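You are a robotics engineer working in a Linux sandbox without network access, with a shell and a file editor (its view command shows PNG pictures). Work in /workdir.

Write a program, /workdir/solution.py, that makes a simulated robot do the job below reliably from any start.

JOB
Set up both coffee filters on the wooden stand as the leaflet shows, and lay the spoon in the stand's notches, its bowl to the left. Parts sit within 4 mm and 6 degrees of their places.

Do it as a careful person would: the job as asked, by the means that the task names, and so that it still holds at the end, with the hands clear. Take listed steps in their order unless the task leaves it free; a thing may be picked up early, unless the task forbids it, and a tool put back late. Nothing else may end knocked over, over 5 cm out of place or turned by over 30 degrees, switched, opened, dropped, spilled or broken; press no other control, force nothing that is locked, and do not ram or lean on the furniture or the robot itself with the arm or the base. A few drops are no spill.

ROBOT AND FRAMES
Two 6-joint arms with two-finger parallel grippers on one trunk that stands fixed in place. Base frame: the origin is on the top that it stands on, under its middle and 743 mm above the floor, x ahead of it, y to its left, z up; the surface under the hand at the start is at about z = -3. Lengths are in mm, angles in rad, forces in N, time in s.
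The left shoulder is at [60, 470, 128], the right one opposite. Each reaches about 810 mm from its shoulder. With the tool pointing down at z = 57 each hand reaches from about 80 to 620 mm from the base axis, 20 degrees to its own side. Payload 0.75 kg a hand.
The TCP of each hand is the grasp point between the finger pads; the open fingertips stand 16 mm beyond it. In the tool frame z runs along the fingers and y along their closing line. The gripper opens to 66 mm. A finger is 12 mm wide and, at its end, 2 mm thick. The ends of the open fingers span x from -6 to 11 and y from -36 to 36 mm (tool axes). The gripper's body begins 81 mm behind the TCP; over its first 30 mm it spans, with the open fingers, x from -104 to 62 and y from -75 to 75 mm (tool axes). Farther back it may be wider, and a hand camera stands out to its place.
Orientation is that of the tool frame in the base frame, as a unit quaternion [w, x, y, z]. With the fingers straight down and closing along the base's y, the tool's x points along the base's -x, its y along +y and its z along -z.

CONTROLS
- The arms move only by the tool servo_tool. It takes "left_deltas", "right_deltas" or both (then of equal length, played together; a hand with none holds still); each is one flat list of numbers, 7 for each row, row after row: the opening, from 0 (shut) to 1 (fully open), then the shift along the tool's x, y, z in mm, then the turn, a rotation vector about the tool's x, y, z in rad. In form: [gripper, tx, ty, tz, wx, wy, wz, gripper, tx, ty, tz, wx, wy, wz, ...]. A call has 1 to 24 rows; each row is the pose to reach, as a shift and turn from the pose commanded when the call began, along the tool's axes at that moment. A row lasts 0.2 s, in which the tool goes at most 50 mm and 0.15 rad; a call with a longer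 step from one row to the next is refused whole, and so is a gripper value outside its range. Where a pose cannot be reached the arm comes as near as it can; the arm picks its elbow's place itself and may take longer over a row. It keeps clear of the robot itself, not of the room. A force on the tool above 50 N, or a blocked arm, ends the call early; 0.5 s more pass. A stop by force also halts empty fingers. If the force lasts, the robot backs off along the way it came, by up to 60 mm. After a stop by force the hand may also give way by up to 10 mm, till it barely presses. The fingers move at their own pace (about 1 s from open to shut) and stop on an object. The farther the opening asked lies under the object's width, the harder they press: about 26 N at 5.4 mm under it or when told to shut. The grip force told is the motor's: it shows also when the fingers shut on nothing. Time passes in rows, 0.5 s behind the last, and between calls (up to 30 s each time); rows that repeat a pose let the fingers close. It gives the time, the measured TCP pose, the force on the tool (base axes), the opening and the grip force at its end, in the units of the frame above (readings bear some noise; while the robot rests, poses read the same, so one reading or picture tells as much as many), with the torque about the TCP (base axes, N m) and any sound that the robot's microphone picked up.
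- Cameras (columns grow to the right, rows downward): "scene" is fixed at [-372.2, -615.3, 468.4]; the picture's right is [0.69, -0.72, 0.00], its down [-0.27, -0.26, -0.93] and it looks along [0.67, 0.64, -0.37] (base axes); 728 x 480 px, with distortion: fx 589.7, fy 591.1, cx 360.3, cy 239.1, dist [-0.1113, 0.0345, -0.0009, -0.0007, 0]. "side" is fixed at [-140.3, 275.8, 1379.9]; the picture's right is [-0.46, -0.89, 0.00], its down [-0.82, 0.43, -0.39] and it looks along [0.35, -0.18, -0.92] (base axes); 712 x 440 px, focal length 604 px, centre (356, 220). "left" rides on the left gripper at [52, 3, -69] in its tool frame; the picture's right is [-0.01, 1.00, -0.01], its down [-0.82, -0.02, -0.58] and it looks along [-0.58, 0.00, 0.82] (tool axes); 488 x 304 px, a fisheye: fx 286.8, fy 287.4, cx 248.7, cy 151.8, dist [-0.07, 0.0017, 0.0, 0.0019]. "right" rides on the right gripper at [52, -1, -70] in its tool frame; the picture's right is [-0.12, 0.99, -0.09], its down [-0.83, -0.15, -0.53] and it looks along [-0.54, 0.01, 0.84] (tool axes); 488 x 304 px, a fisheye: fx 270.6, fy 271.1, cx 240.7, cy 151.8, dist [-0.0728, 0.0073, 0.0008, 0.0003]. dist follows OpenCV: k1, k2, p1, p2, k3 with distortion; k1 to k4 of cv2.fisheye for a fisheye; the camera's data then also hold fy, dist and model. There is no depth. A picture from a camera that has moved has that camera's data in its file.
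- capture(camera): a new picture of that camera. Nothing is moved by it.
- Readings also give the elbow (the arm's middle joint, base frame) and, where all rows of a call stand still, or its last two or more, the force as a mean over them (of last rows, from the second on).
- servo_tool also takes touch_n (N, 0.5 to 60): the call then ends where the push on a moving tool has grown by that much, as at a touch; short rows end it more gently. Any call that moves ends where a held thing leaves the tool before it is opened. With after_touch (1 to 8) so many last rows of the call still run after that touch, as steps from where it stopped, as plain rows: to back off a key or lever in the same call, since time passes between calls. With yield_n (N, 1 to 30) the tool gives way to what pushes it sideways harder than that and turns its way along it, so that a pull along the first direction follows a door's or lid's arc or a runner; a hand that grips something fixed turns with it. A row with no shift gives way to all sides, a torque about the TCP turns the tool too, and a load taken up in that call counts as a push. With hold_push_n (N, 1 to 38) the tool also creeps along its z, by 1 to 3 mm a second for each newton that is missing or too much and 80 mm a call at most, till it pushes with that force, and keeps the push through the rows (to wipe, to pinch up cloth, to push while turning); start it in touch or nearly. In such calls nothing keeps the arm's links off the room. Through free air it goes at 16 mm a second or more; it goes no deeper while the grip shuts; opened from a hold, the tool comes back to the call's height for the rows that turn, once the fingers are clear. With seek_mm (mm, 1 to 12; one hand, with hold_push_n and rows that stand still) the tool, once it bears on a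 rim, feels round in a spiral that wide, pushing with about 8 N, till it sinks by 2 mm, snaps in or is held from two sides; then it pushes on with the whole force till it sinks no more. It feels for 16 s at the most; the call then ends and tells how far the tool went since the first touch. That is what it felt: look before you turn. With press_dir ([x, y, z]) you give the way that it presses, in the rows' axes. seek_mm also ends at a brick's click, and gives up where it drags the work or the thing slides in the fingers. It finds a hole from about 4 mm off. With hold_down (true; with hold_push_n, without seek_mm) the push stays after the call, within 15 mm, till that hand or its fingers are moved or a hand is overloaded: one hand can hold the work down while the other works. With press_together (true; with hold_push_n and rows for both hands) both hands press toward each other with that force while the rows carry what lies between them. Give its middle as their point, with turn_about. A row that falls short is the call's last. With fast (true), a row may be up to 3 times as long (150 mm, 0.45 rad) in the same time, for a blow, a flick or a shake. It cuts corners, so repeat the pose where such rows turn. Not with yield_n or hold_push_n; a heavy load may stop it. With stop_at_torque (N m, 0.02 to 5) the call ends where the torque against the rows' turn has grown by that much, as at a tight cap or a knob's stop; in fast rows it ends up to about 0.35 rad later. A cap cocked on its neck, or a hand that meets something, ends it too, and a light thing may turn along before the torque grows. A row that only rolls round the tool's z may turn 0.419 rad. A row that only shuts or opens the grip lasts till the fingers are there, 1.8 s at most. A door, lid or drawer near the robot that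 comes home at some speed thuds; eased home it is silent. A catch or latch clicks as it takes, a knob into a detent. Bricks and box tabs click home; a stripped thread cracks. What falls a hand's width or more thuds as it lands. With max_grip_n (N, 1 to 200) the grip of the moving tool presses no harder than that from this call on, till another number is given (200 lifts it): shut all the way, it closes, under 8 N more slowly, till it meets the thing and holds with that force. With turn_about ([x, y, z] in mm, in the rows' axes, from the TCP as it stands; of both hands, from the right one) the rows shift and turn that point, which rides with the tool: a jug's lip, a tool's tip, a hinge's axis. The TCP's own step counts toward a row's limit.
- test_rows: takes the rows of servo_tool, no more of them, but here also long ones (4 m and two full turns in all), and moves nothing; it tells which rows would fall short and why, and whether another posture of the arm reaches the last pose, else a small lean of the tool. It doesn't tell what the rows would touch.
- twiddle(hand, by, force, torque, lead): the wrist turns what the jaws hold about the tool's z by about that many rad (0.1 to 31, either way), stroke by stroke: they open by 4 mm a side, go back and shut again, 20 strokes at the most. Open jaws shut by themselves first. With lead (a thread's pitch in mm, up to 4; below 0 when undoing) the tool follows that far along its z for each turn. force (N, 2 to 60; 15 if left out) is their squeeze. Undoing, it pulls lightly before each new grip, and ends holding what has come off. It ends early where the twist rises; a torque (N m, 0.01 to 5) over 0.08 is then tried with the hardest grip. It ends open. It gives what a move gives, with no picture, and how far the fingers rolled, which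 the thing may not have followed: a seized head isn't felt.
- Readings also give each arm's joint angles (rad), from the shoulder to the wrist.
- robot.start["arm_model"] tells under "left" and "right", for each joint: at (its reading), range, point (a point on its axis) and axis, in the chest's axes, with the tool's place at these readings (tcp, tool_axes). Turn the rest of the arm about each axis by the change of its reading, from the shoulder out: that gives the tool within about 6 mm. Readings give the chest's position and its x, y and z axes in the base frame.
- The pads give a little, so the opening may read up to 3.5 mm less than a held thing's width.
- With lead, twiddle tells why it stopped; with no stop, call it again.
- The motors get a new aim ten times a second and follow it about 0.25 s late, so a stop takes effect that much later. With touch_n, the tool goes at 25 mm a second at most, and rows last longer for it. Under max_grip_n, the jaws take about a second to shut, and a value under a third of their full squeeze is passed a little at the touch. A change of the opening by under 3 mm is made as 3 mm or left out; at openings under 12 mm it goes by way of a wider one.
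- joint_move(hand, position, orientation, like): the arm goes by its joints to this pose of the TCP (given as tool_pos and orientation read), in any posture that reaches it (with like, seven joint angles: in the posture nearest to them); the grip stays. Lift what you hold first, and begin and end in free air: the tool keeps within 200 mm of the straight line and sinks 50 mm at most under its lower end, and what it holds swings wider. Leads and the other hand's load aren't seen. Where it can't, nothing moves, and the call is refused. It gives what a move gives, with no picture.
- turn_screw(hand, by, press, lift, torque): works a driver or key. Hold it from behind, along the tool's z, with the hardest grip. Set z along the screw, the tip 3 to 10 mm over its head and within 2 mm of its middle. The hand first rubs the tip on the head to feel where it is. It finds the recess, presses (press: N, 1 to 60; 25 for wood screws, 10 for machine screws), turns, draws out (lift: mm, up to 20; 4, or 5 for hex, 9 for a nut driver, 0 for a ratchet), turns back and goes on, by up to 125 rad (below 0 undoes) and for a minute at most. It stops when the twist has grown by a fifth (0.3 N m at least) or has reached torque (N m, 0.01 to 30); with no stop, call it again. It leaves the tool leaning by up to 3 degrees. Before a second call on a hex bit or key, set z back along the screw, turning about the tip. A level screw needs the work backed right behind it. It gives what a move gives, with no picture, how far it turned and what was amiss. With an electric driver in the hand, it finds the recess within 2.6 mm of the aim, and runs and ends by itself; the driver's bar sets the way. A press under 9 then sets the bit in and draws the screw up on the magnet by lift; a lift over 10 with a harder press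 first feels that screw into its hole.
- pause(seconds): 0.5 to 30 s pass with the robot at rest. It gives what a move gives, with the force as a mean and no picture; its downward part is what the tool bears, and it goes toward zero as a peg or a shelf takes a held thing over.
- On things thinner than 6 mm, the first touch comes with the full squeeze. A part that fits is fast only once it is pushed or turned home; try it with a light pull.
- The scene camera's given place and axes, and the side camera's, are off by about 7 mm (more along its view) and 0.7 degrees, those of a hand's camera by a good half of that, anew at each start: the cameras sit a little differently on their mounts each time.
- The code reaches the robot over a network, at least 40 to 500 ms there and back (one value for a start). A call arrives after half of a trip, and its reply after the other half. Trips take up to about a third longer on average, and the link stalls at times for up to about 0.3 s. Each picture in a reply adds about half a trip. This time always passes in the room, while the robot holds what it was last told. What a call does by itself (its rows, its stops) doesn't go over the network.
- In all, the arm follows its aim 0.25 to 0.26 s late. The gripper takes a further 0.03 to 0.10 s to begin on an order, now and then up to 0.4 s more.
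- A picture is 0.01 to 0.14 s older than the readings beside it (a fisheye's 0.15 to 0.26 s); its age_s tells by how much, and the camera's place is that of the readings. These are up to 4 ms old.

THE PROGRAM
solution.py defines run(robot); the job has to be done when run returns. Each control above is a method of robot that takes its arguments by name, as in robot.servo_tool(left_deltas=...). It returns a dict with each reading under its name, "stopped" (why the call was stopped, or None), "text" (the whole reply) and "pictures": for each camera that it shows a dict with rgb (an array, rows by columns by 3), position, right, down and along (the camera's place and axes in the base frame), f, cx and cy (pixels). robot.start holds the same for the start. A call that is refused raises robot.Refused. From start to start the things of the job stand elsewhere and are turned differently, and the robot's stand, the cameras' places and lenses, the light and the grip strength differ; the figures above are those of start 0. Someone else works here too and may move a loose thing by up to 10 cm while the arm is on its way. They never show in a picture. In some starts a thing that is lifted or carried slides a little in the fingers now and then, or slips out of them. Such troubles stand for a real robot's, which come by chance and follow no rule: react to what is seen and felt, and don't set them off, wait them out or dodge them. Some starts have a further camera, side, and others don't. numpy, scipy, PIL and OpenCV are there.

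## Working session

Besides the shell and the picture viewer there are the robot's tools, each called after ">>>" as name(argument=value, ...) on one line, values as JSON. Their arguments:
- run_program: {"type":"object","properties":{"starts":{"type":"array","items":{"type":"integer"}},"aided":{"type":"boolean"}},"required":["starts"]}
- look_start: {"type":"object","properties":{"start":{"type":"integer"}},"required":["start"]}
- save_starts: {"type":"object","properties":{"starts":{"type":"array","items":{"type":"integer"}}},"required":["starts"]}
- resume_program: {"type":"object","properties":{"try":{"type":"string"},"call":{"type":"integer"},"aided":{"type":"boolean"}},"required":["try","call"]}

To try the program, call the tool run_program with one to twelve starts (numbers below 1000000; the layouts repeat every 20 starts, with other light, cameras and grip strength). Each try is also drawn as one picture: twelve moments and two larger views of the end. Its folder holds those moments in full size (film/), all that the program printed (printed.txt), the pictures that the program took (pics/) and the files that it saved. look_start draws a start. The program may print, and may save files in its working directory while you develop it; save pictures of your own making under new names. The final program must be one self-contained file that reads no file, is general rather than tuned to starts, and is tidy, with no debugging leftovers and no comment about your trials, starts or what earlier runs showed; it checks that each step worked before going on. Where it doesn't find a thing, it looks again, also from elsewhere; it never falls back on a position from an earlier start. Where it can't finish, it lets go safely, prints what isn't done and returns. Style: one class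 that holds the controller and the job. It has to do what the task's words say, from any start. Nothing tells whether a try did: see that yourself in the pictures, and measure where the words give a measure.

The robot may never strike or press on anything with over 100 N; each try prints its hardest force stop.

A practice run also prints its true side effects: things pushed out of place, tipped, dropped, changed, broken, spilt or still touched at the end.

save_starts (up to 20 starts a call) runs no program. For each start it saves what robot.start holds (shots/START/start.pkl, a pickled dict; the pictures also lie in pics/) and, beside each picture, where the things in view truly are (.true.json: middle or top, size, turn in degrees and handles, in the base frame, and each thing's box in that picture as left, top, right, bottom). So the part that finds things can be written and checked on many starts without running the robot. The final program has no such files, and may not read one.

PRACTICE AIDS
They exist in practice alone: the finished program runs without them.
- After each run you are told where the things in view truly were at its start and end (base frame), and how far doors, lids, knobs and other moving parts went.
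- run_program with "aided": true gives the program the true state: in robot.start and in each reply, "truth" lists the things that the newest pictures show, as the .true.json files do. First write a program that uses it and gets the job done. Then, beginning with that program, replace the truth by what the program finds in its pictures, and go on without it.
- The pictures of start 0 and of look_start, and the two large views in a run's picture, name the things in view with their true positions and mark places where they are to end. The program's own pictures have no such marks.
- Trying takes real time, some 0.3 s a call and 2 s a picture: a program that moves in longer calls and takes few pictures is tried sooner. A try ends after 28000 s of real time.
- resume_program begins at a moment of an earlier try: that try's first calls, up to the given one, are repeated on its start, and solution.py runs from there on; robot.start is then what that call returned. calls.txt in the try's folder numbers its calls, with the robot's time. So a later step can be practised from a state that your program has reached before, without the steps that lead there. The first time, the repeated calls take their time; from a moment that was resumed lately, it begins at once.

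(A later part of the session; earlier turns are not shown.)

View /workdir/runs/009_start4/film.png

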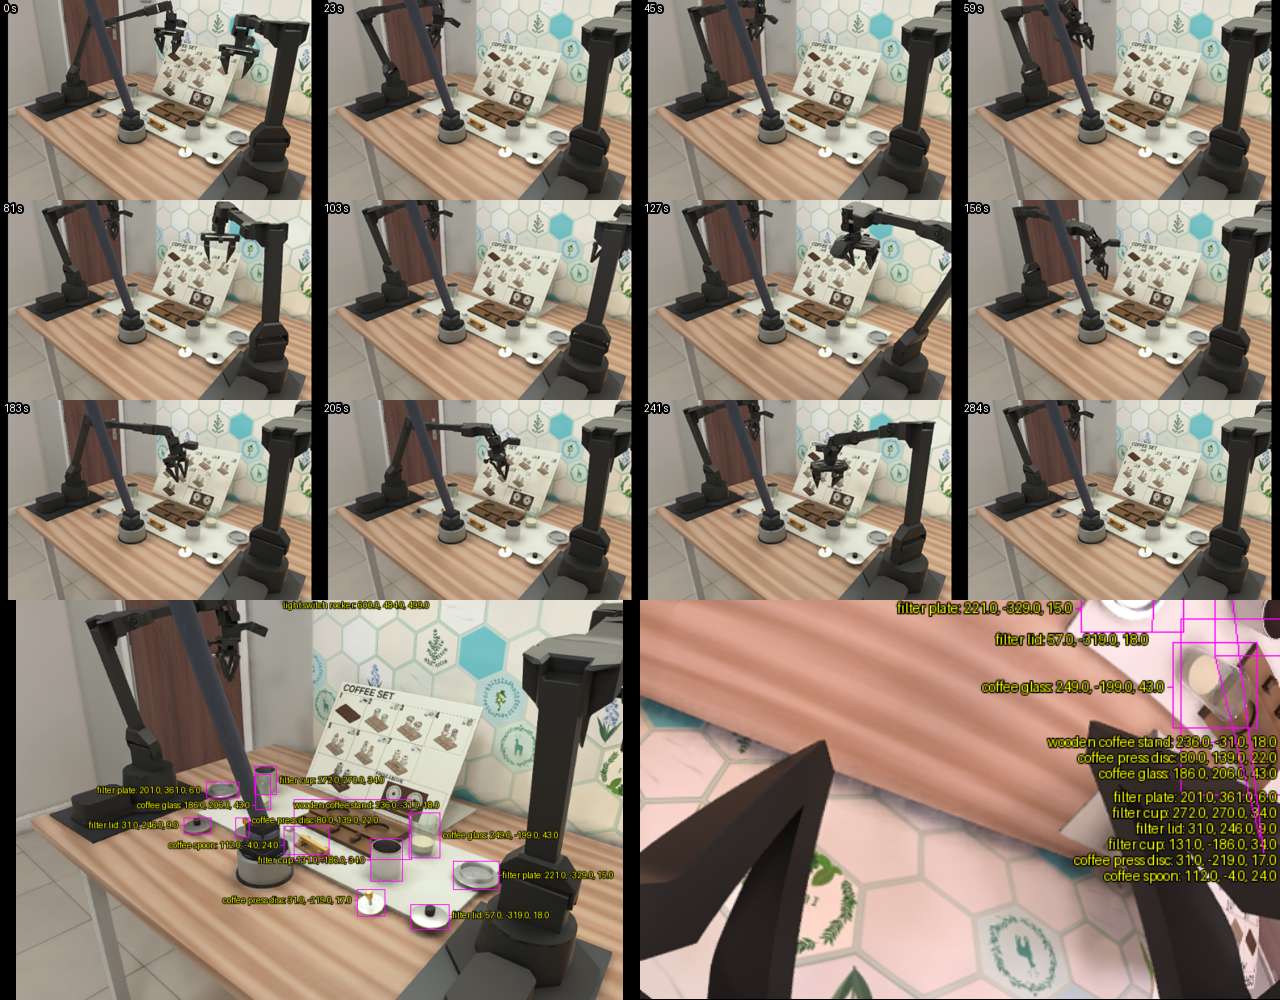

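```bash
cd /workdir && cat dev/fitgeo.py dev/fg2.py dev/fing.py dev/geo.py dev/design.py tmp/lay.py dev/mont.py
```

```text
from geo import *
from scipy.ndimage import map_coordinates
def prep(L):
    for l in L:
        h=l['cam'];same=[cv2.cvtColor(m['pic']['rgb'],cv2.COLOR_RGB2GRAY) for m in L if m['cam']==h and abs(m['read'][h+'_gripper_width']-l['read'][h+'_gripper_width'])<3]
        l['mask']=cv2.erode((np.percentile(same,80,axis=0)>80).astype(np.uint8),np.ones((7,7)),borderValue=0)
        l['f']=np.sqrt(l['pic']['rgb'].astype(np.float32)/255)
def line(a,b,n=None,trim=.08):
    a,b=np.array(a,float),np.array(b,float);t=np.linspace(trim,1-trim,n or 12)[:,None]
    return a+(b-a)*t,np.tile((b-a)/np.linalg.norm(b-a),(len(t),1))
def circ(c,r,n=40):
    a=np.arange(n)*2*np.pi/n;return np.array(c)+r*np.c_[np.cos(a),np.sin(a),0*a],np.c_[-np.sin(a),np.cos(a),0*a]
def hitbox(P,c,lo,hi):
    d=c-P;d=np.where(abs(d)<1e-9,1e-9,d);a=(np.array(lo)+.15-P)/d;b=(np.array(hi)-.15-P)/d
    t0=np.minimum(a,b).max(1);t1=np.maximum(a,b).min(1);return (t0<t1)&(t1>0)
def measure(l,uv,n,rad):
    s=np.arange(-rad-1,rad+1.01,.25);m=(uv[:,None]+n[:,None]*s[:,None]).astype(np.float32);t=n[:,None,::-1]*[1,-1]
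    I=sum(cv2.remap(l['f'],(m+k*t).astype(np.float32),None,cv2.INTER_CUBIC) for k in(-1,0,1))/3
    g=np.linalg.norm(I[:,6:]-I[:,:-6],axis=2);s=s[3:-3];k=g[:,1:-1].argmax(1)+1;i=np.arange(len(g))
    a,b,c=g[i,k-1],g[i,k],g[i,k+1];ok=(b>=a)&(b>=c)
    return s[k]+.125*(a-c)/np.minimum(a-2*b+c,-1e-9)*ok,b*ok
def fit(L,model,par,sig,rads=(6,4,3,2,1.5,1.5,1.2,1.2),sp_=(.003,1.),show=None,crop=None,zoom=3):
    names=[k for k in sig];x0=np.array([par[k] for k in names],float);n=len(names);x=np.r_[x0,np.zeros(6*len(L))]
    S=np.r_[[sig[k] for k in names],([sp_[0]]*3+[sp_[1]]*3)*len(L)];xp=x.copy()
    def pose(p): return rv([p.get('tx',0),p.get('ty',0),0])@rv([0,0,np.radians(p.get('yaw',0))])*p['s'],np.array([p['x'],p['y'],p['z']])
    def ev(l,xx,d,cl):
        p={**par,**dict(zip(names,xx))};R,O=pose(p);T=l['T']@TT(rv(d[:3]),d[3:]);P,t,vis=model(p,cl)
        f=lambda Q:proj(l['pic'],(Q@R.T+O-T[:3,3])@T[:3,:3]);return f(P),f(P+.1*t),vis
    for rad in rads:
        H=np.diag(1/S**2);g=(xp-x)/S**2;res=[]
        for i,l in enumerate(L):
            d=x[n+6*i:][:6];R,O=pose({**par,**dict(zip(names,x))});cl=np.linalg.solve(R,l['T'][:3,3]-O)
            uv,u2,vis=ev(l,x[:n],d,cl);t=u2-uv;t/=np.linalg.norm(t,axis=1)[:,None]+1e-12;nr=t[:,::-1]*[1,-1]
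            vis=vis&(map_coordinates(l['mask'],uv.T[::-1],order=0)>0);l['uv']=uv[vis]
            if vis.sum()<20: continue
            e,st=measure(l,uv[vis],nr[vis],rad);w=np.minimum(st/.06,1)**2/(1+(e/(rad/3))**2)**2/max(.5,rad/3)**2
            J=[]
            for k in range(n+6):
                dd=np.zeros(n+6);dd[k]=1e-4;J.append(((ev(l,x[:n]+dd[:n],d+dd[n:],cl)[0]-uv)*nr).sum(1)[vis]/1e-4)
            J=np.array(J).T;ix=np.r_[:n,n+6*i:n+6*i+6];H[np.ix_(ix,ix)]+=J.T@(J*w[:,None]);g[ix]+=J.T@(w*e);res+=list(e[st>.04])
        x+=np.linalg.solve(H,g)
    sd=np.sqrt(np.diag(np.linalg.inv(H)));print('med',np.median(np.abs(res)).round(2),len(res),' '.join(f'{k}={v:.2f}({s:.1f})' for k,v,s in zip(names,x,sd)))
    ims=[]
    for i in show or []:
        l=L[i];c=l['uv'].mean(0);W,Hh=crop;M=np.array([[-zoom,0,W/2+zoom*c[0]],[0,-zoom,Hh/2+zoom*c[1]]])
        im=cv2.warpAffine((255*l['f'][:,:,::-1]**1.4).astype(np.uint8),M,crop,flags=cv2.INTER_CUBIC)
        for u in l['uv']@M[:,:2].T+M[:,2]: cv2.circle(im,tuple(np.round(u).astype(int)),1,(0,0,255),-1)
        ims.append(im)
    return {**par,**dict(zip(names,x))},ims
def stand(p,c):
    a,b,h1,h2,v0=p['a'],p['b'],p['h1'],p['h2'],p['v0'];E=[]
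    E+=[line([-a,v,z],[a,v,z],30,.02) for v,z in[(-b,0),(-b,h1),(v0,h1),(v0,h2),(b,h2),(b,0)]]
    for u in(-a,a): E+=[line([u,-b,0],[u,b,0],20),line([u,-b,h1],[u,v0,h1],8),line([u,v0,h2],[u,b,h2],14)]
    boxes=[([-a,-b,0],[a,b,h1]),([-a,v0,0],[a,b,h2])]
    for u in(p['u1'],p['u2']):
        t,v,w,h3,h4=p['t'],p['vn'],p['w'],p['h3'],p['h4']
        boxes+=[([u-t,v-w,0],[u+t,v+w,h3]),([u-t,v-w,0],[u+t,v-p['w2'],h4]),([u-t,v+p['w2'],0],[u+t,v+w,h4])]
        for i in(-1,1):
            E+=[line([u+i*t,v-w,h1],[u+i*t,v+w,h1],8),line([u+i*t,v-p['w1'],h3],[u+i*t,v+p['w1'],h3],5)]
            E+=[line([u-t,v+i*ww,z],[u+t,v+i*ww,z],4,.2) for ww,z in[(w,h1),(w,h4),(p['w2'],h4),(p['w1'],h3)]]
            for j in(-1,1): E+=[line([u+i*t,v+j*w,h1],[u+i*t,v+j*w,h4],5,.2),line([u+i*t,v+j*p['w1'],h3],[u+i*t,v+j*p['w2'],h4],3,.25)]
    P=np.vstack([e[0] for e in E]);T=np.vstack([e[1] for e in E]);vis=~np.any([hitbox(P,c,*bx) for bx in boxes],0)
    for u in(p['ur1'],p['ur2']):
        Q,t=circ([u,p['vr'],h2],p['r']);Q2,_=circ([u,p['vr'],p['h0']],p['r0']);X_=Q2+(c-Q2)*((h2-p['h0'])/(c[2]-p['h0']))
        P=np.vstack([P,Q,Q2]);T=np.vstack([T,t,t]);vis=np.r_[vis,np.ones(40,bool),np.hypot(X_[:,0]-u,X_[:,1]-p['vr'])<p['r']-2.5]
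    return P,T,vis
if __name__=='__main__':
    L=[l for l in load('006_start2','005_start2') if l['tag'] not in('hand',)];prep(L)
    L2=[l for l in load('005_start2','005_start2') if 'T' in l];prep(L2)
    L2=sorted(L2,key=lambda l:np.linalg.norm(l['T'][:3,3]-[404,35,20]))[:20]
    par=dict(x=402,y=35,z=6.3,yaw=-99,s=1.073,a=110,b=65,h1=9,h2=15,v0=-25,u1=-6,u2=49,t=5,vn=-48,w=13,h3=17,h4=24,w1=7,w2=10,ur1=-55,ur2=55,vr=17,r=25.5,h0=9,r0=25.5)
    par,_=fit(L[:6]+L2,stand,par,dict(x=5,y=5,z=5,yaw=2),rads=(8,6,4,3))
    sig={k:3 for k in par};sig['s']=.01;del sig['a']
    par,ims=fit(L[:6]+L2,stand,par,sig,rads=(4,4,3,3,2,2,2,1.5,1.5,1.2,1.2),show=[0,1,2,6],crop=(800,560))
    mont(ims,'tmp/m.png',2)
from fitgeo import *
L=[l for l in load('006_start2','005_start2') if l['tag'] not in('hand',)];prep(L)
def sil(c,r0,z0,r1,z1,n=8):
    k=(r1-r0)/(z1-z0);rc=r0+k*(c[2]-z0);d=np.hypot(*c[:2]);a=np.arctan2(c[1],c[0]);b=np.arccos(np.clip(rc/d,-1,1))
    E=[line([r0*np.cos(t),r0*np.sin(t),z0],[r1*np.cos(t),r1*np.sin(t),z1],n,.15) for t in(a-b,a+b)]
    return np.vstack([e[0] for e in E]),np.vstack([e[1] for e in E]),np.full(2*n,rc<.8*d)
def ring(c,r,z,side=0,out=None,ins=None,n=48):
    P,T=circ([0,0,z],r,n);v=np.ones(n,bool)
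    if side: d=c-P;v=side*(d[:,:2]*P[:,:2]).sum(1)/r/np.linalg.norm(d,axis=1)>.02
    for o,sg in((out,1),(ins,-1)):
        if o: X_=P+(c-P)*((o[1]-z)/(c[2]-z));v&=sg*(np.hypot(X_[:,0],X_[:,1])-o[0])>1
    return P,T,v
def cat(*E): return tuple(np.concatenate([e[i] for e in E]) for i in range(3))
M={
'cup':(lambda p,c:cat(ring(c,p['ri'],p['h']),ring(c,p['ro'],p['h2']),ring(c,p['rb'],0,1),sil(c,p['r0'],0,p['r1'],p['h']),ring(c,p['rc'],p['hc'],ins=(p['ri'],p['h']))),dict(x=292,y=-122,z=7,ri=24.5,h=56,ro=27,h2=55.5,rb=26,r0=26,r1=26.5,rc=24,hc=20),'h'),
'glass':(lambda p,c:cat(ring(c,p['ro'],p['h']),ring(c,p['ri'],p['h']),ring(c,p['rb'],0,1),sil(c,p['r0'],0,p['r1'],p['h']),ring(c,p['rm'],p['hm']),ring(c,p['rm0'],p['hm0'],1)),dict(x=177,y=-71,z=-3,ro=29,ri=26.5,h=72,rb=24,r0=24,r1=29,rm=22,hm=22,rm0=21,hm0=8),'h'),
'lid':(lambda p,c:cat(ring(c,p['ro'],p['h']),ring(c,p['rk'],p['hk'],-1),ring(c,p['rk0'],p['hk0'],1),sil(c,p['r0'],14,p['r0'],22,4)),dict(x=163,y=-191,z=-3,ro=29.5,h=6,rk=7,hk=24.5,rk0=7.5,hk0=12,r0=7.5),'hk'),
'disc':(lambda p,c:cat(ring(c,p['ro'],p['h']),ring(c,p['rk'],p['hk'],-1),ring(c,p['rk0'],p['hk0'],1),sil(c,p['r0'],21,p['r0'],29,4)),dict(x=211,y=-340,z=-3,ro=22.5,h=2,rk=5.5,hk=31,rk0=5.5,hk0=19,r0=6),'h'),
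'plate':(lambda p,c:cat(ring(c,p['ro'],p['h'],out=(30,19)),ring(c,p['rc'],p['hc']),ring(c,p['ri'],p['hc']),ring(c,p['rc0'],p['hc0'],1),ring(c,p['rf'],p['hf'],ins=(28,19)),sil(c,p['r0'],9,p['r0'],18,4)),dict(x=390,y=-342,z=-3,ro=41,h=7,rc=30.3,ri=28.5,hc=19,rc0=30,hc0=8,rf=28,hf=8,r0=30),'hc'),
}
ims=[]
for k,(m,par,fix) in M.items():
    LL=[l for l in L if l['tag']==k];par['s']=1.073
    par,_=fit(LL,m,par,dict(x=5,y=5,z=5),rads=(10,8,6,4,3))
    sig={k:2 for k in par};del sig['s'],sig[fix]
    print(k);par,im=fit(LL,m,par,sig,rads=(3,3,2,2,1.5,1.5,1.2,1.2,1,1),show=[len(LL)-2,len(LL)-1] if k!='plate' else [1,2],crop=(380,440),zoom=2.4 if k in('plate',) else 2.8)
    ims+=im
mont(ims[::2]+ims[1::2],'tmp/m.png',5)
# leaflet drawing
D=pickle.load(open('runs/004_start0/log.pkl','rb'));p=D[1][2]['pictures']['right']
c=np.array([[961-586,131],[783-586,146],[788-586,256],[978-586,235]])/1.2
g=cv2.cvtColor(p['rgb'],cv2.COLOR_RGB2GRAY);c=cv2.cornerSubPix(g,c.astype(np.float32),(4,4),(-1,-1),(3,30,.01));r=rays(p,c)
H=cv2.getPerspectiveTransform(np.float32([[-110,-65],[110,-65],[110,65],[-110,65]]),np.float32(r[:,:2]/r[:,2:]))
u,v=np.meshgrid(np.arange(-118.75,118.75,.125),np.arange(-30,-70,-.125));m=proj(p,np.dstack([u,v,1+0*u])@H.T).astype(np.float32)
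im=cv2.remap(p['rgb'][:,:,::-1].copy(),m,None,cv2.INTER_CUBIC)
for a in range(-110,111,5): cv2.line(im,(int((a+118.75)*8),200),(int((a+118.75)*8),215 if a%10 else 235),(0,0,255) if a%50==0 else (0,255,0))
cv2.imwrite('tmp/m.png',np.vstack([cv2.imread('tmp/m.png'),im]))
row=im[128:144].mean(0)[:,2];gr=np.gradient(cv2.GaussianBlur(row[None],(0,0),3)[0])
for a,b in((-116,-104),(-78,-62),(-20,-10),(58,72),(104,116)):
    k=(u[0]>a)&(u[0]<b);print(u[0][k][np.abs(gr[k]).argmax()])
from fitgeo import *
L=[]
for run in ['005_start0','005_start2','005_start5']:
    A=[l for l in load(run,run) if 'T' in l]
    for h in('left','right'):
        S=[l for l in A if l['cam']==h and l['read'][h+'_gripper_width']>65]
        M=np.mean([np.linalg.inv(l['tool'][h])@l['T'] for l in S],0)
        f=np.sqrt(np.mean([l['pic']['rgb'] for l in S],0).astype(np.float32)/255)
        L.append(dict(T=M,f=f,pic=S[0]['pic'],mask=np.ones(f.shape[:2],np.uint8)))
        print(sorted({l['read'][h+'_gripper_width'] for l in A if l['cam']==h}))
def fing(p,c):
    E=[]
    for s in(-1,1):
        A=[p['ax'],s*p['ay'],16];B=[p['bx'],s*p['by'],16]
        E+=[line(A,[p['cx'],s*p['cy'],-25],16,.06),line([p['ax'],s*p['by2'],16],B,6,.25),line(B,[p['dx'],s*p['dy'],-25],16,.06)]
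    P=np.vstack([e[0] for e in E]);return P,np.vstack([e[1] for e in E]),np.ones(len(P),bool)
par=dict(x=0,y=0,z=0,s=1,ax=9,ay=34.5,bx=-1,by=33.5,by2=33.5,cx=19,cy=55,dx=-23,dy=38)
par,ims=fit(L,fing,par,dict(ax=1,ay=1,bx=1,by=1,by2=1,cx=1,cy=3,dx=1,dy=3),rads=(10,8,6,4,3,2,2,1.5,1.5),sp_=(.002,.6),show=[0,1,2,5],crop=(900,400),zoom=2.4)
mont(ims,'tmp/m.png',2)
import sys; sys.path.insert(0,'dev')
from ba0 import *
from mont import mont
def load(run,cal):
    D=pickle.load(open(f'runs/{run}/log.pkl','rb'));x=pickle.load(open(f'runs/{cal}/ba.pkl','rb'))['x']
    K={h:Kin(D['start'],h) for h in('left','right')}
    for l in D['log']:
        l['tool']={}
        for h in K:
            q=np.array(l['read'][h+'_joint angles'])[J6];a=x[18*(h=='right'):][:18]
            C=K[h].fk(q+a[:6]+a[6:12]*feats(K[h],q))@np.linalg.inv(K[h].fk(q))
            l['tool'][h]=C@TT(quat(l['read'][h+'_orientation']),l['read'][h+'_tool_pos'])
            if h==l['cam']: l['T']=C@camT(l['pic'])@TT(rv(a[12:15]),a[15:18])
    return D['log']
def px(l,P): return proj(l['pic'],(P-l['T'][:3,3])@l['T'][:3,:3])
def ortho(l,O,U,V,ur,vr,res=4,grid=10,gamma=1.):
    u=np.arange(ur[0],ur[1],1/res);v=np.arange(vr[0],vr[1],1/res)
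    P=O+u[None,:,None]*U+v[:,None,None]*V;m=px(l,P).astype(np.float32)
    im=cv2.remap(l['pic']['rgb'][:,:,::-1].copy(),m[...,0],m[...,1],cv2.INTER_CUBIC);im=(255*(im/255.)**gamma).astype(np.uint8)
    if grid:
        for a in range(int(np.ceil(ur[0]/grid))*grid,int(ur[1]),grid):
            for b in range(int(np.ceil(vr[0]/grid))*grid,int(vr[1]),grid):
                cv2.circle(im,(int((a-ur[0])*res),int((b-vr[0])*res)),2 if a%50==0 and b%50==0 else 1,(0,0,255) if a==0 or b==0 else (0,255,0),-1)
    return im
import sys,pickle; sys.path[:0]=['.','dev']
from main import *
from mont import mont
np.set_printoptions(precision=2,suppress=True,linewidth=180)
D=pickle.load(open('runs/005_start2/log.pkl','rb'));st=D['start'];ims=[]
for h in('left','right'):
    arm=make_arm(st,h);print(to_polar(arm,arm.tool),joints_for(arm,from_polar(arm,to_polar(arm,arm.tool))),arm.at)
for i in(0,1,3):
    l=D['log'][i];arm.width=l['read']['right_gripper_width'];v=make_view(arm,l['pic']);im=(v.tone[:,:,::-1]*255).astype(np.uint8);im[...,2][v.free==0]//=2;ims.append(im)
arm.width=66;v=make_view(arm,D['log'][0]['pic'])
M=pose(-35*DEG*Y,(52,0,-70))@pose(90*DEG*Z);arm.mount=M;free=free_pixels(v).astype(np.float32);free=cv2.erode(free,np.ones((31,31)),borderValue=0)
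gx,gy=np.meshgrid(np.arange(-60,620,15.),np.arange(-600,120,15.));P=np.dstack([gx,gy,0*gx+20])
W=(np.hypot(gx-60,gy+470)>110)&(np.hypot(gx,gy)>70)&~((gx<140)&(gy<-370))&~((gx>520)&(gy>-150))
W=W*np.where(gy>0,.3,1)*np.where((gy<-530)|(gx>560),.4,1)
C=np.array([(a*DEG,r,z,t*DEG,0,p*DEG) for a in range(0,91,15) for r in(220,280,340,400,460) for z in(220,280) for t in range(-150,151,30) for p in(0,12,25)])
T=from_polar(arm,C);q,room=joints_for(arm,T);p=T[:,:3,3]
ok=(room>.08)&(np.hypot(p[:,0],p[:,1])>210)&((p[:,2]>270)|(p[:,0]<340));C,T=C[ok],T[ok];print(len(C))
cov=[]
for t in T:
    c=t@M;d=P-c[:3,3];n=norm(d,axis=-1);cov.append(sample(free,project(v.lens,c,P))*np.minimum(1,330/n)*(-d[...,2]/n)*(-d[...,2]/n>.6))
cov=np.array(cov);N=12;sel=[]
f=lambda tot:((1-np.exp(-tot/1.1))*W).sum((-1,-2))
for k in range(N*4):
    if k>=N: sel.pop(0)
    sel.append(int(f(cov[sel].sum(0)+cov).argmax()))
for s in sorted(sel,key=lambda s:(C[s,3],C[s,0])): print((C[s]/[DEG,1,1,DEG,DEG,DEG]).round())
tot=cov[sel].sum(0);print(np.percentile(tot[W>.9],[0,2,10,50]),np.percentile((cov[sel]>0).sum(0)[W>.9],[0,2,10,50]))
ims.append(cv2.resize(cv2.applyColorMap(np.uint8(np.clip(tot*(W>0)*60,0,255)),2),None,fx=6,fy=6,interpolation=0))
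mont(ims,'tmp/m.png',4,.8)
import json,sys
ab={'coffee glass':'G','coffee press disc':'D','filter cup':'C','filter lid':'L','filter plate':'P','coffee spoon':'sp','wooden coffee stand':'ST','coffee set leaflet':'leaf','white board':'B'}
for s in map(int,sys.argv[1:]):
    T={}
    for c in ['side','scene','left','right']:
        for t in json.load(open(f'shots/{s}/pics/000_{c}.true.json'))['things']:
            T[(t['name'],tuple(t['centre']))]=t
    o=[]
    for k in sorted(T):
        t=T[k]
        if t['name']=='spoon rest':continue
        n=ab.get(t['name'],t['name'])
        o.append(f"{n}({t['centre'][0]:.0f},{t['centre'][1]:.0f}"+(f" t{t['tilt']}" if t.get('tilt') else '')+(f" y{t.get('yaw',0):.0f}" if len(n)>1 else '')+(f" L{t['size'][0]:.0f}" if n=='ST' else '')+(f" {t['foot_top_z']}" if n=='B' else '')+')')
    print(s,' '.join(o))
import sys,cv2,numpy as np
def mont(ims,out,cols=3,sc=1.0):
    ims=[cv2.resize(i,None,fx=sc,fy=sc,interpolation=cv2.INTER_CUBIC) for i in ims]
    H=max(i.shape[0] for i in ims);W=max(i.shape[1] for i in ims)
    rows=(len(ims)+cols-1)//cols
    M=np.zeros((rows*H,cols*W,3),np.uint8)
    for k,i in enumerate(ims): M[k//cols*H:k//cols*H+i.shape[0],k%cols*W:k%cols*W+i.shape[1]]=i
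    cv2.imwrite(out,M)
if __name__=='__main__':
    mont([cv2.imread(f) for f in sys.argv[3:]],'/workdir/tmp/m.png',int(sys.argv[1]),float(sys.argv[2]))
```

```bash
cd /workdir && python3 tmp/lay.py $(seq 0 19) | cut -c1-700; cat shots/4/pics/000_side.true.json | head -c 900; ls runs/009_start4 shots/4 shots/4/pics
```

```text
0 G(145,312 t14) G(523,-280) D(128,-249 t22) D(442,418) leaf(545,9 y-95) sp(208,7 y-94) C(222,-236) C(311,311) L(104,-159) L(226,145) P(195,-356 t4) P(380,204) B(286,7 [-3.0, 7.0]) ST(324,5 y-93 L216)
1 G(315,-325) G(395,168) D(0,99) D(267,96) leaf(545,-102 y-92) sp(211,-71 y90) C(124,141) C(363,-249) L(122,-280 t6) L(278,168) P(333,278 t6) P(436,-397 t16) B(290,-70 [-10.0, 0.0]) ST(330,-71 y-92 L205)
2 G(180,-71) G(371,246) D(177,368) D(214,-340) leaf(608,10 y-94) sp(280,54 y86) C(230,274 t16) C(295,-122) L(166,-191) L(387,381 t15) P(393,-342) P(495,383 t3) B(360,41 [-3.0, 6.0]) ST(404,35 y-99 L236)
3 G(206,-370 t13) G(441,177) D(182,331 t19) D(329,-394) leaf(608,17 y-85) sp(257,-11 y93) C(264,-146) C(367,169) L(192,102 t19) L(198,-269 t12) P(428,-186) P(477,298 t16) B(344,-6 [-10.0, 0.0]) ST(380,-6 y-87 L233)
4 G(186,206) G(249,-199) D(31,-219 t14) D(80,139) leaf(455,14 y-95) sp(112,-4 y-101) C(131,-186) C(272,270) L(31,246) L(57,-319) P(201,361) P(221,-329) B(189,-26 [-4.0, 5.0]) ST(236,-31 y-97 L227)
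5 G(336,243) G(351,-489) D(128,-76) D(329,-297) leaf(549,-39 y-89) sp(215,-25 y80) C(237,220) C(268,-212) L(183,-264) L(254,324 t16) P(403,330 t14) P(439,-339 t21) B(291,-17 [-7.0, 3.0]) ST(333,-26 y-85 L207)
6 G(221,128) G(352,-260) D(120,-224) D(352,107) leaf(561,-39 y-87) sp(231,-53 y100) C(157,-330) C(260,317) L(166,296) L(269,-430) P(399,-410 t3) P(439,257 t17) B(312,-55 [-4.0, 5.0]) ST(353,-46 y-89 L229)
7 G(363,273) G(508,-320) D(128,112) D(164,-30 t16) leaf(577,-36 y-93) sp(240,24 y86) C(216,-326 t18) C(256,397) L(223,308) L(314,-317) P(157,-174 t18) P(467,289) B(319,8 [-9.0, 1.0]) ST(367,3 y-93 L230)
8 G(399,-344) G(411,260) D(195,460) D(464,-168) leaf(595,133 y-86) sp(270,73 y-79) C(169,-100) C(177,376 t15) L(279,248) L(296,-123) P(380,354) P(509,-260 t20) red gift box left lid wing(281,-763 y0) B(348,78 [-8.0, 1.0]) ST(398,88 y-82 L217)
9 G(283,-129) G(436,256) D(172,-201 t25) D(312,488) leaf(591,90 y-93) sp(250,100 y86) C(152,-93) C(300,246) L(155,287) L(385,-92) P(417,-244) P(436,465) B(331,88 [-5.0, 4.0]) ST(370,87 y-93 L212)
10 G(314,271) G(497,-241) D(124,223) D(376,95) leaf(597,69 y-85) sp(250,-9 y96) C(243,-235) C(318,167) L(220,267) L(462,-367) P(313,-352) P(373,386 t4) B(339,0 [-4.0, 6.0]) ST(402,-61 y84 L203)
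11 G(304,298) G(406,-77) D(162,-82) D(183,24 t16) leaf(582,87 y-83) sp(248,75 y82) C(181,302) C(283,-83) L(257,380) L(305,-279 t21) P(386,388) P(451,-240) B(327,77 [-5.0, 4.0]) ST(365,75 y-84 L218)
12 G(105,241) G(315,-267) D(220,-7 t20) D(301,318) leaf(599,179 y-84) sp(282,132 y111) C(383,316) C(449,-258) L(234,413) L(392,-137) P(218,-144 t4) P(406,499 t4) B(352,136 [-4.0, 5.0]) ST(398,78 y92 L220)
13 G(15,-138) G(314,219) D(119,341) D(193,-264) leaf(527,75 y-84) sp(193,29 y84) C(78,201) C(251,-349) L(217,261) L(261,-188) P(246,372 t21) P(456,-283 t15) B(274,41 [-6.0, 3.0]) ST(313,45 y-85 L229)
14 G(-9,115) G(168,-144) D(55,-105) D(93,94) leaf(501,-17 y-83) sp(162,-14 y78) C(157,-253) C(195,185) L(174,266) L(237,-374 t16) P(278,365 t5) P(362,-269) B(241,-10 [-5.0, 5.0]) ST(280,5 y-84 L217)
15 G(108,-153) G(319,168) D(190,104) D(233,188) leaf(577,-41 y-83) sp(241,-37 y82) C(166,-57 t12) C(247,-165) L(252,-323) L(285,303) P(394,-376) P(449,316 t14) B(319,-35 [-9.0, 0.0]) ST(357,-47 y-88 L237)
16 G(108,-320) G(393,283) D(190,-69 t16) D(334,-319 t21) leaf(616,16 y-94) sp(270,36 y74) C(156,-202) C(197,303) L(315,-156) L(537,304) P(424,413 t3) P(452,-265) B(347,36 [-3.0, 6.0]) ST(392,33 y-100 L236)
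17 G(351,193) G(413,-156) D(78,285) D(204,-209 t19) leaf(609,-6 y-87) sp(260,-5 y-82) C(264,196) C(318,-236) L(156,194) L(226,-303) P(295,306) P(400,-347 t18) B(338,7 [-2.0, 7.0]) ST(379,13 y-90 L215)
18 G(266,244) G(403,-183) D(309,-219) D(479,376) leaf(600,-65 y-94) sp(258,-39 y80) C(171,-247 t18) C(309,135) L(168,-345 t19) L(191,290 t5) P(422,-337) P(473,276) B(331,-36 [0.0, 9.0]) ST(365,-33 y-89 L203)
19 G(53,138) G(306,-176) D(30,-105) D(129,-108) leaf(515,-18 y-91) sp(176,-3 y89) C(168,-227) C(360,193) L(152,-327) L(167,368) P(294,-318) P(403,326 t18) B(266,-13 [-6.0, 3.0]) ST(305,-14 y-91 L209)
{"time_s": 0.0, "things": [{"name": "wooden coffee stand", "centre": [236.0, -31.0, 18.0], "size": [227.0, 134.0, 25.0], "yaw": -97.0, "tilt": 0, "foot_top_z": [5.0, 30.0], "box": [256, 144, 394, 250]}, {"name": "coffee glass", "centre": [186.0, 206.0, 43.0], "size": [60.0, 58.0, 74.0], "yaw": -9.0, "tilt": 0, "foot_top_z": [5.0, 80.0], "box": [197, 252, 238, 293]}, {"name": "filter plate", "centre": [201.0, 361.0, 6.0], "size": [85.0, 85.0, 20.0], "yaw": -179.0, "tilt": 0, "foot_top_z": [-4.0, 16.0], "box": [118, 290, 165, 337]}, {"name": "filter cup", "centre": [272.0, 270.0, 34.0], "size": [55.0, 55.0, 58.0], "yaw": -155.0, "tilt": 0, "foot_top_z": [5.0, 63.0], "box": [147, 232, 187, 270]}, {"name": "coffee press disc", "centre": [80.0, 139.0, 22.0], "size": [46.0, 46.0, 33.0], "yaw": 35.0, "tilt": 0, "foot_top_z": [5.0, 38.0], "box": [270, 299, 296, 325]}, {"name": "filter lid", "cenruns/009_start4:
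calls.txt
film
film.png
pics
printed.txt
solution.py
survey.pkl

shots/4:
pics
start.pkl

shots/4/pics:
000_left.json
000_left.png
000_left.true.json
000_right.json
000_right.png
000_right.true.json
000_scene.json
000_scene.png
000_scene.true.json
000_side.json
000_side.png
000_side.true.json
```

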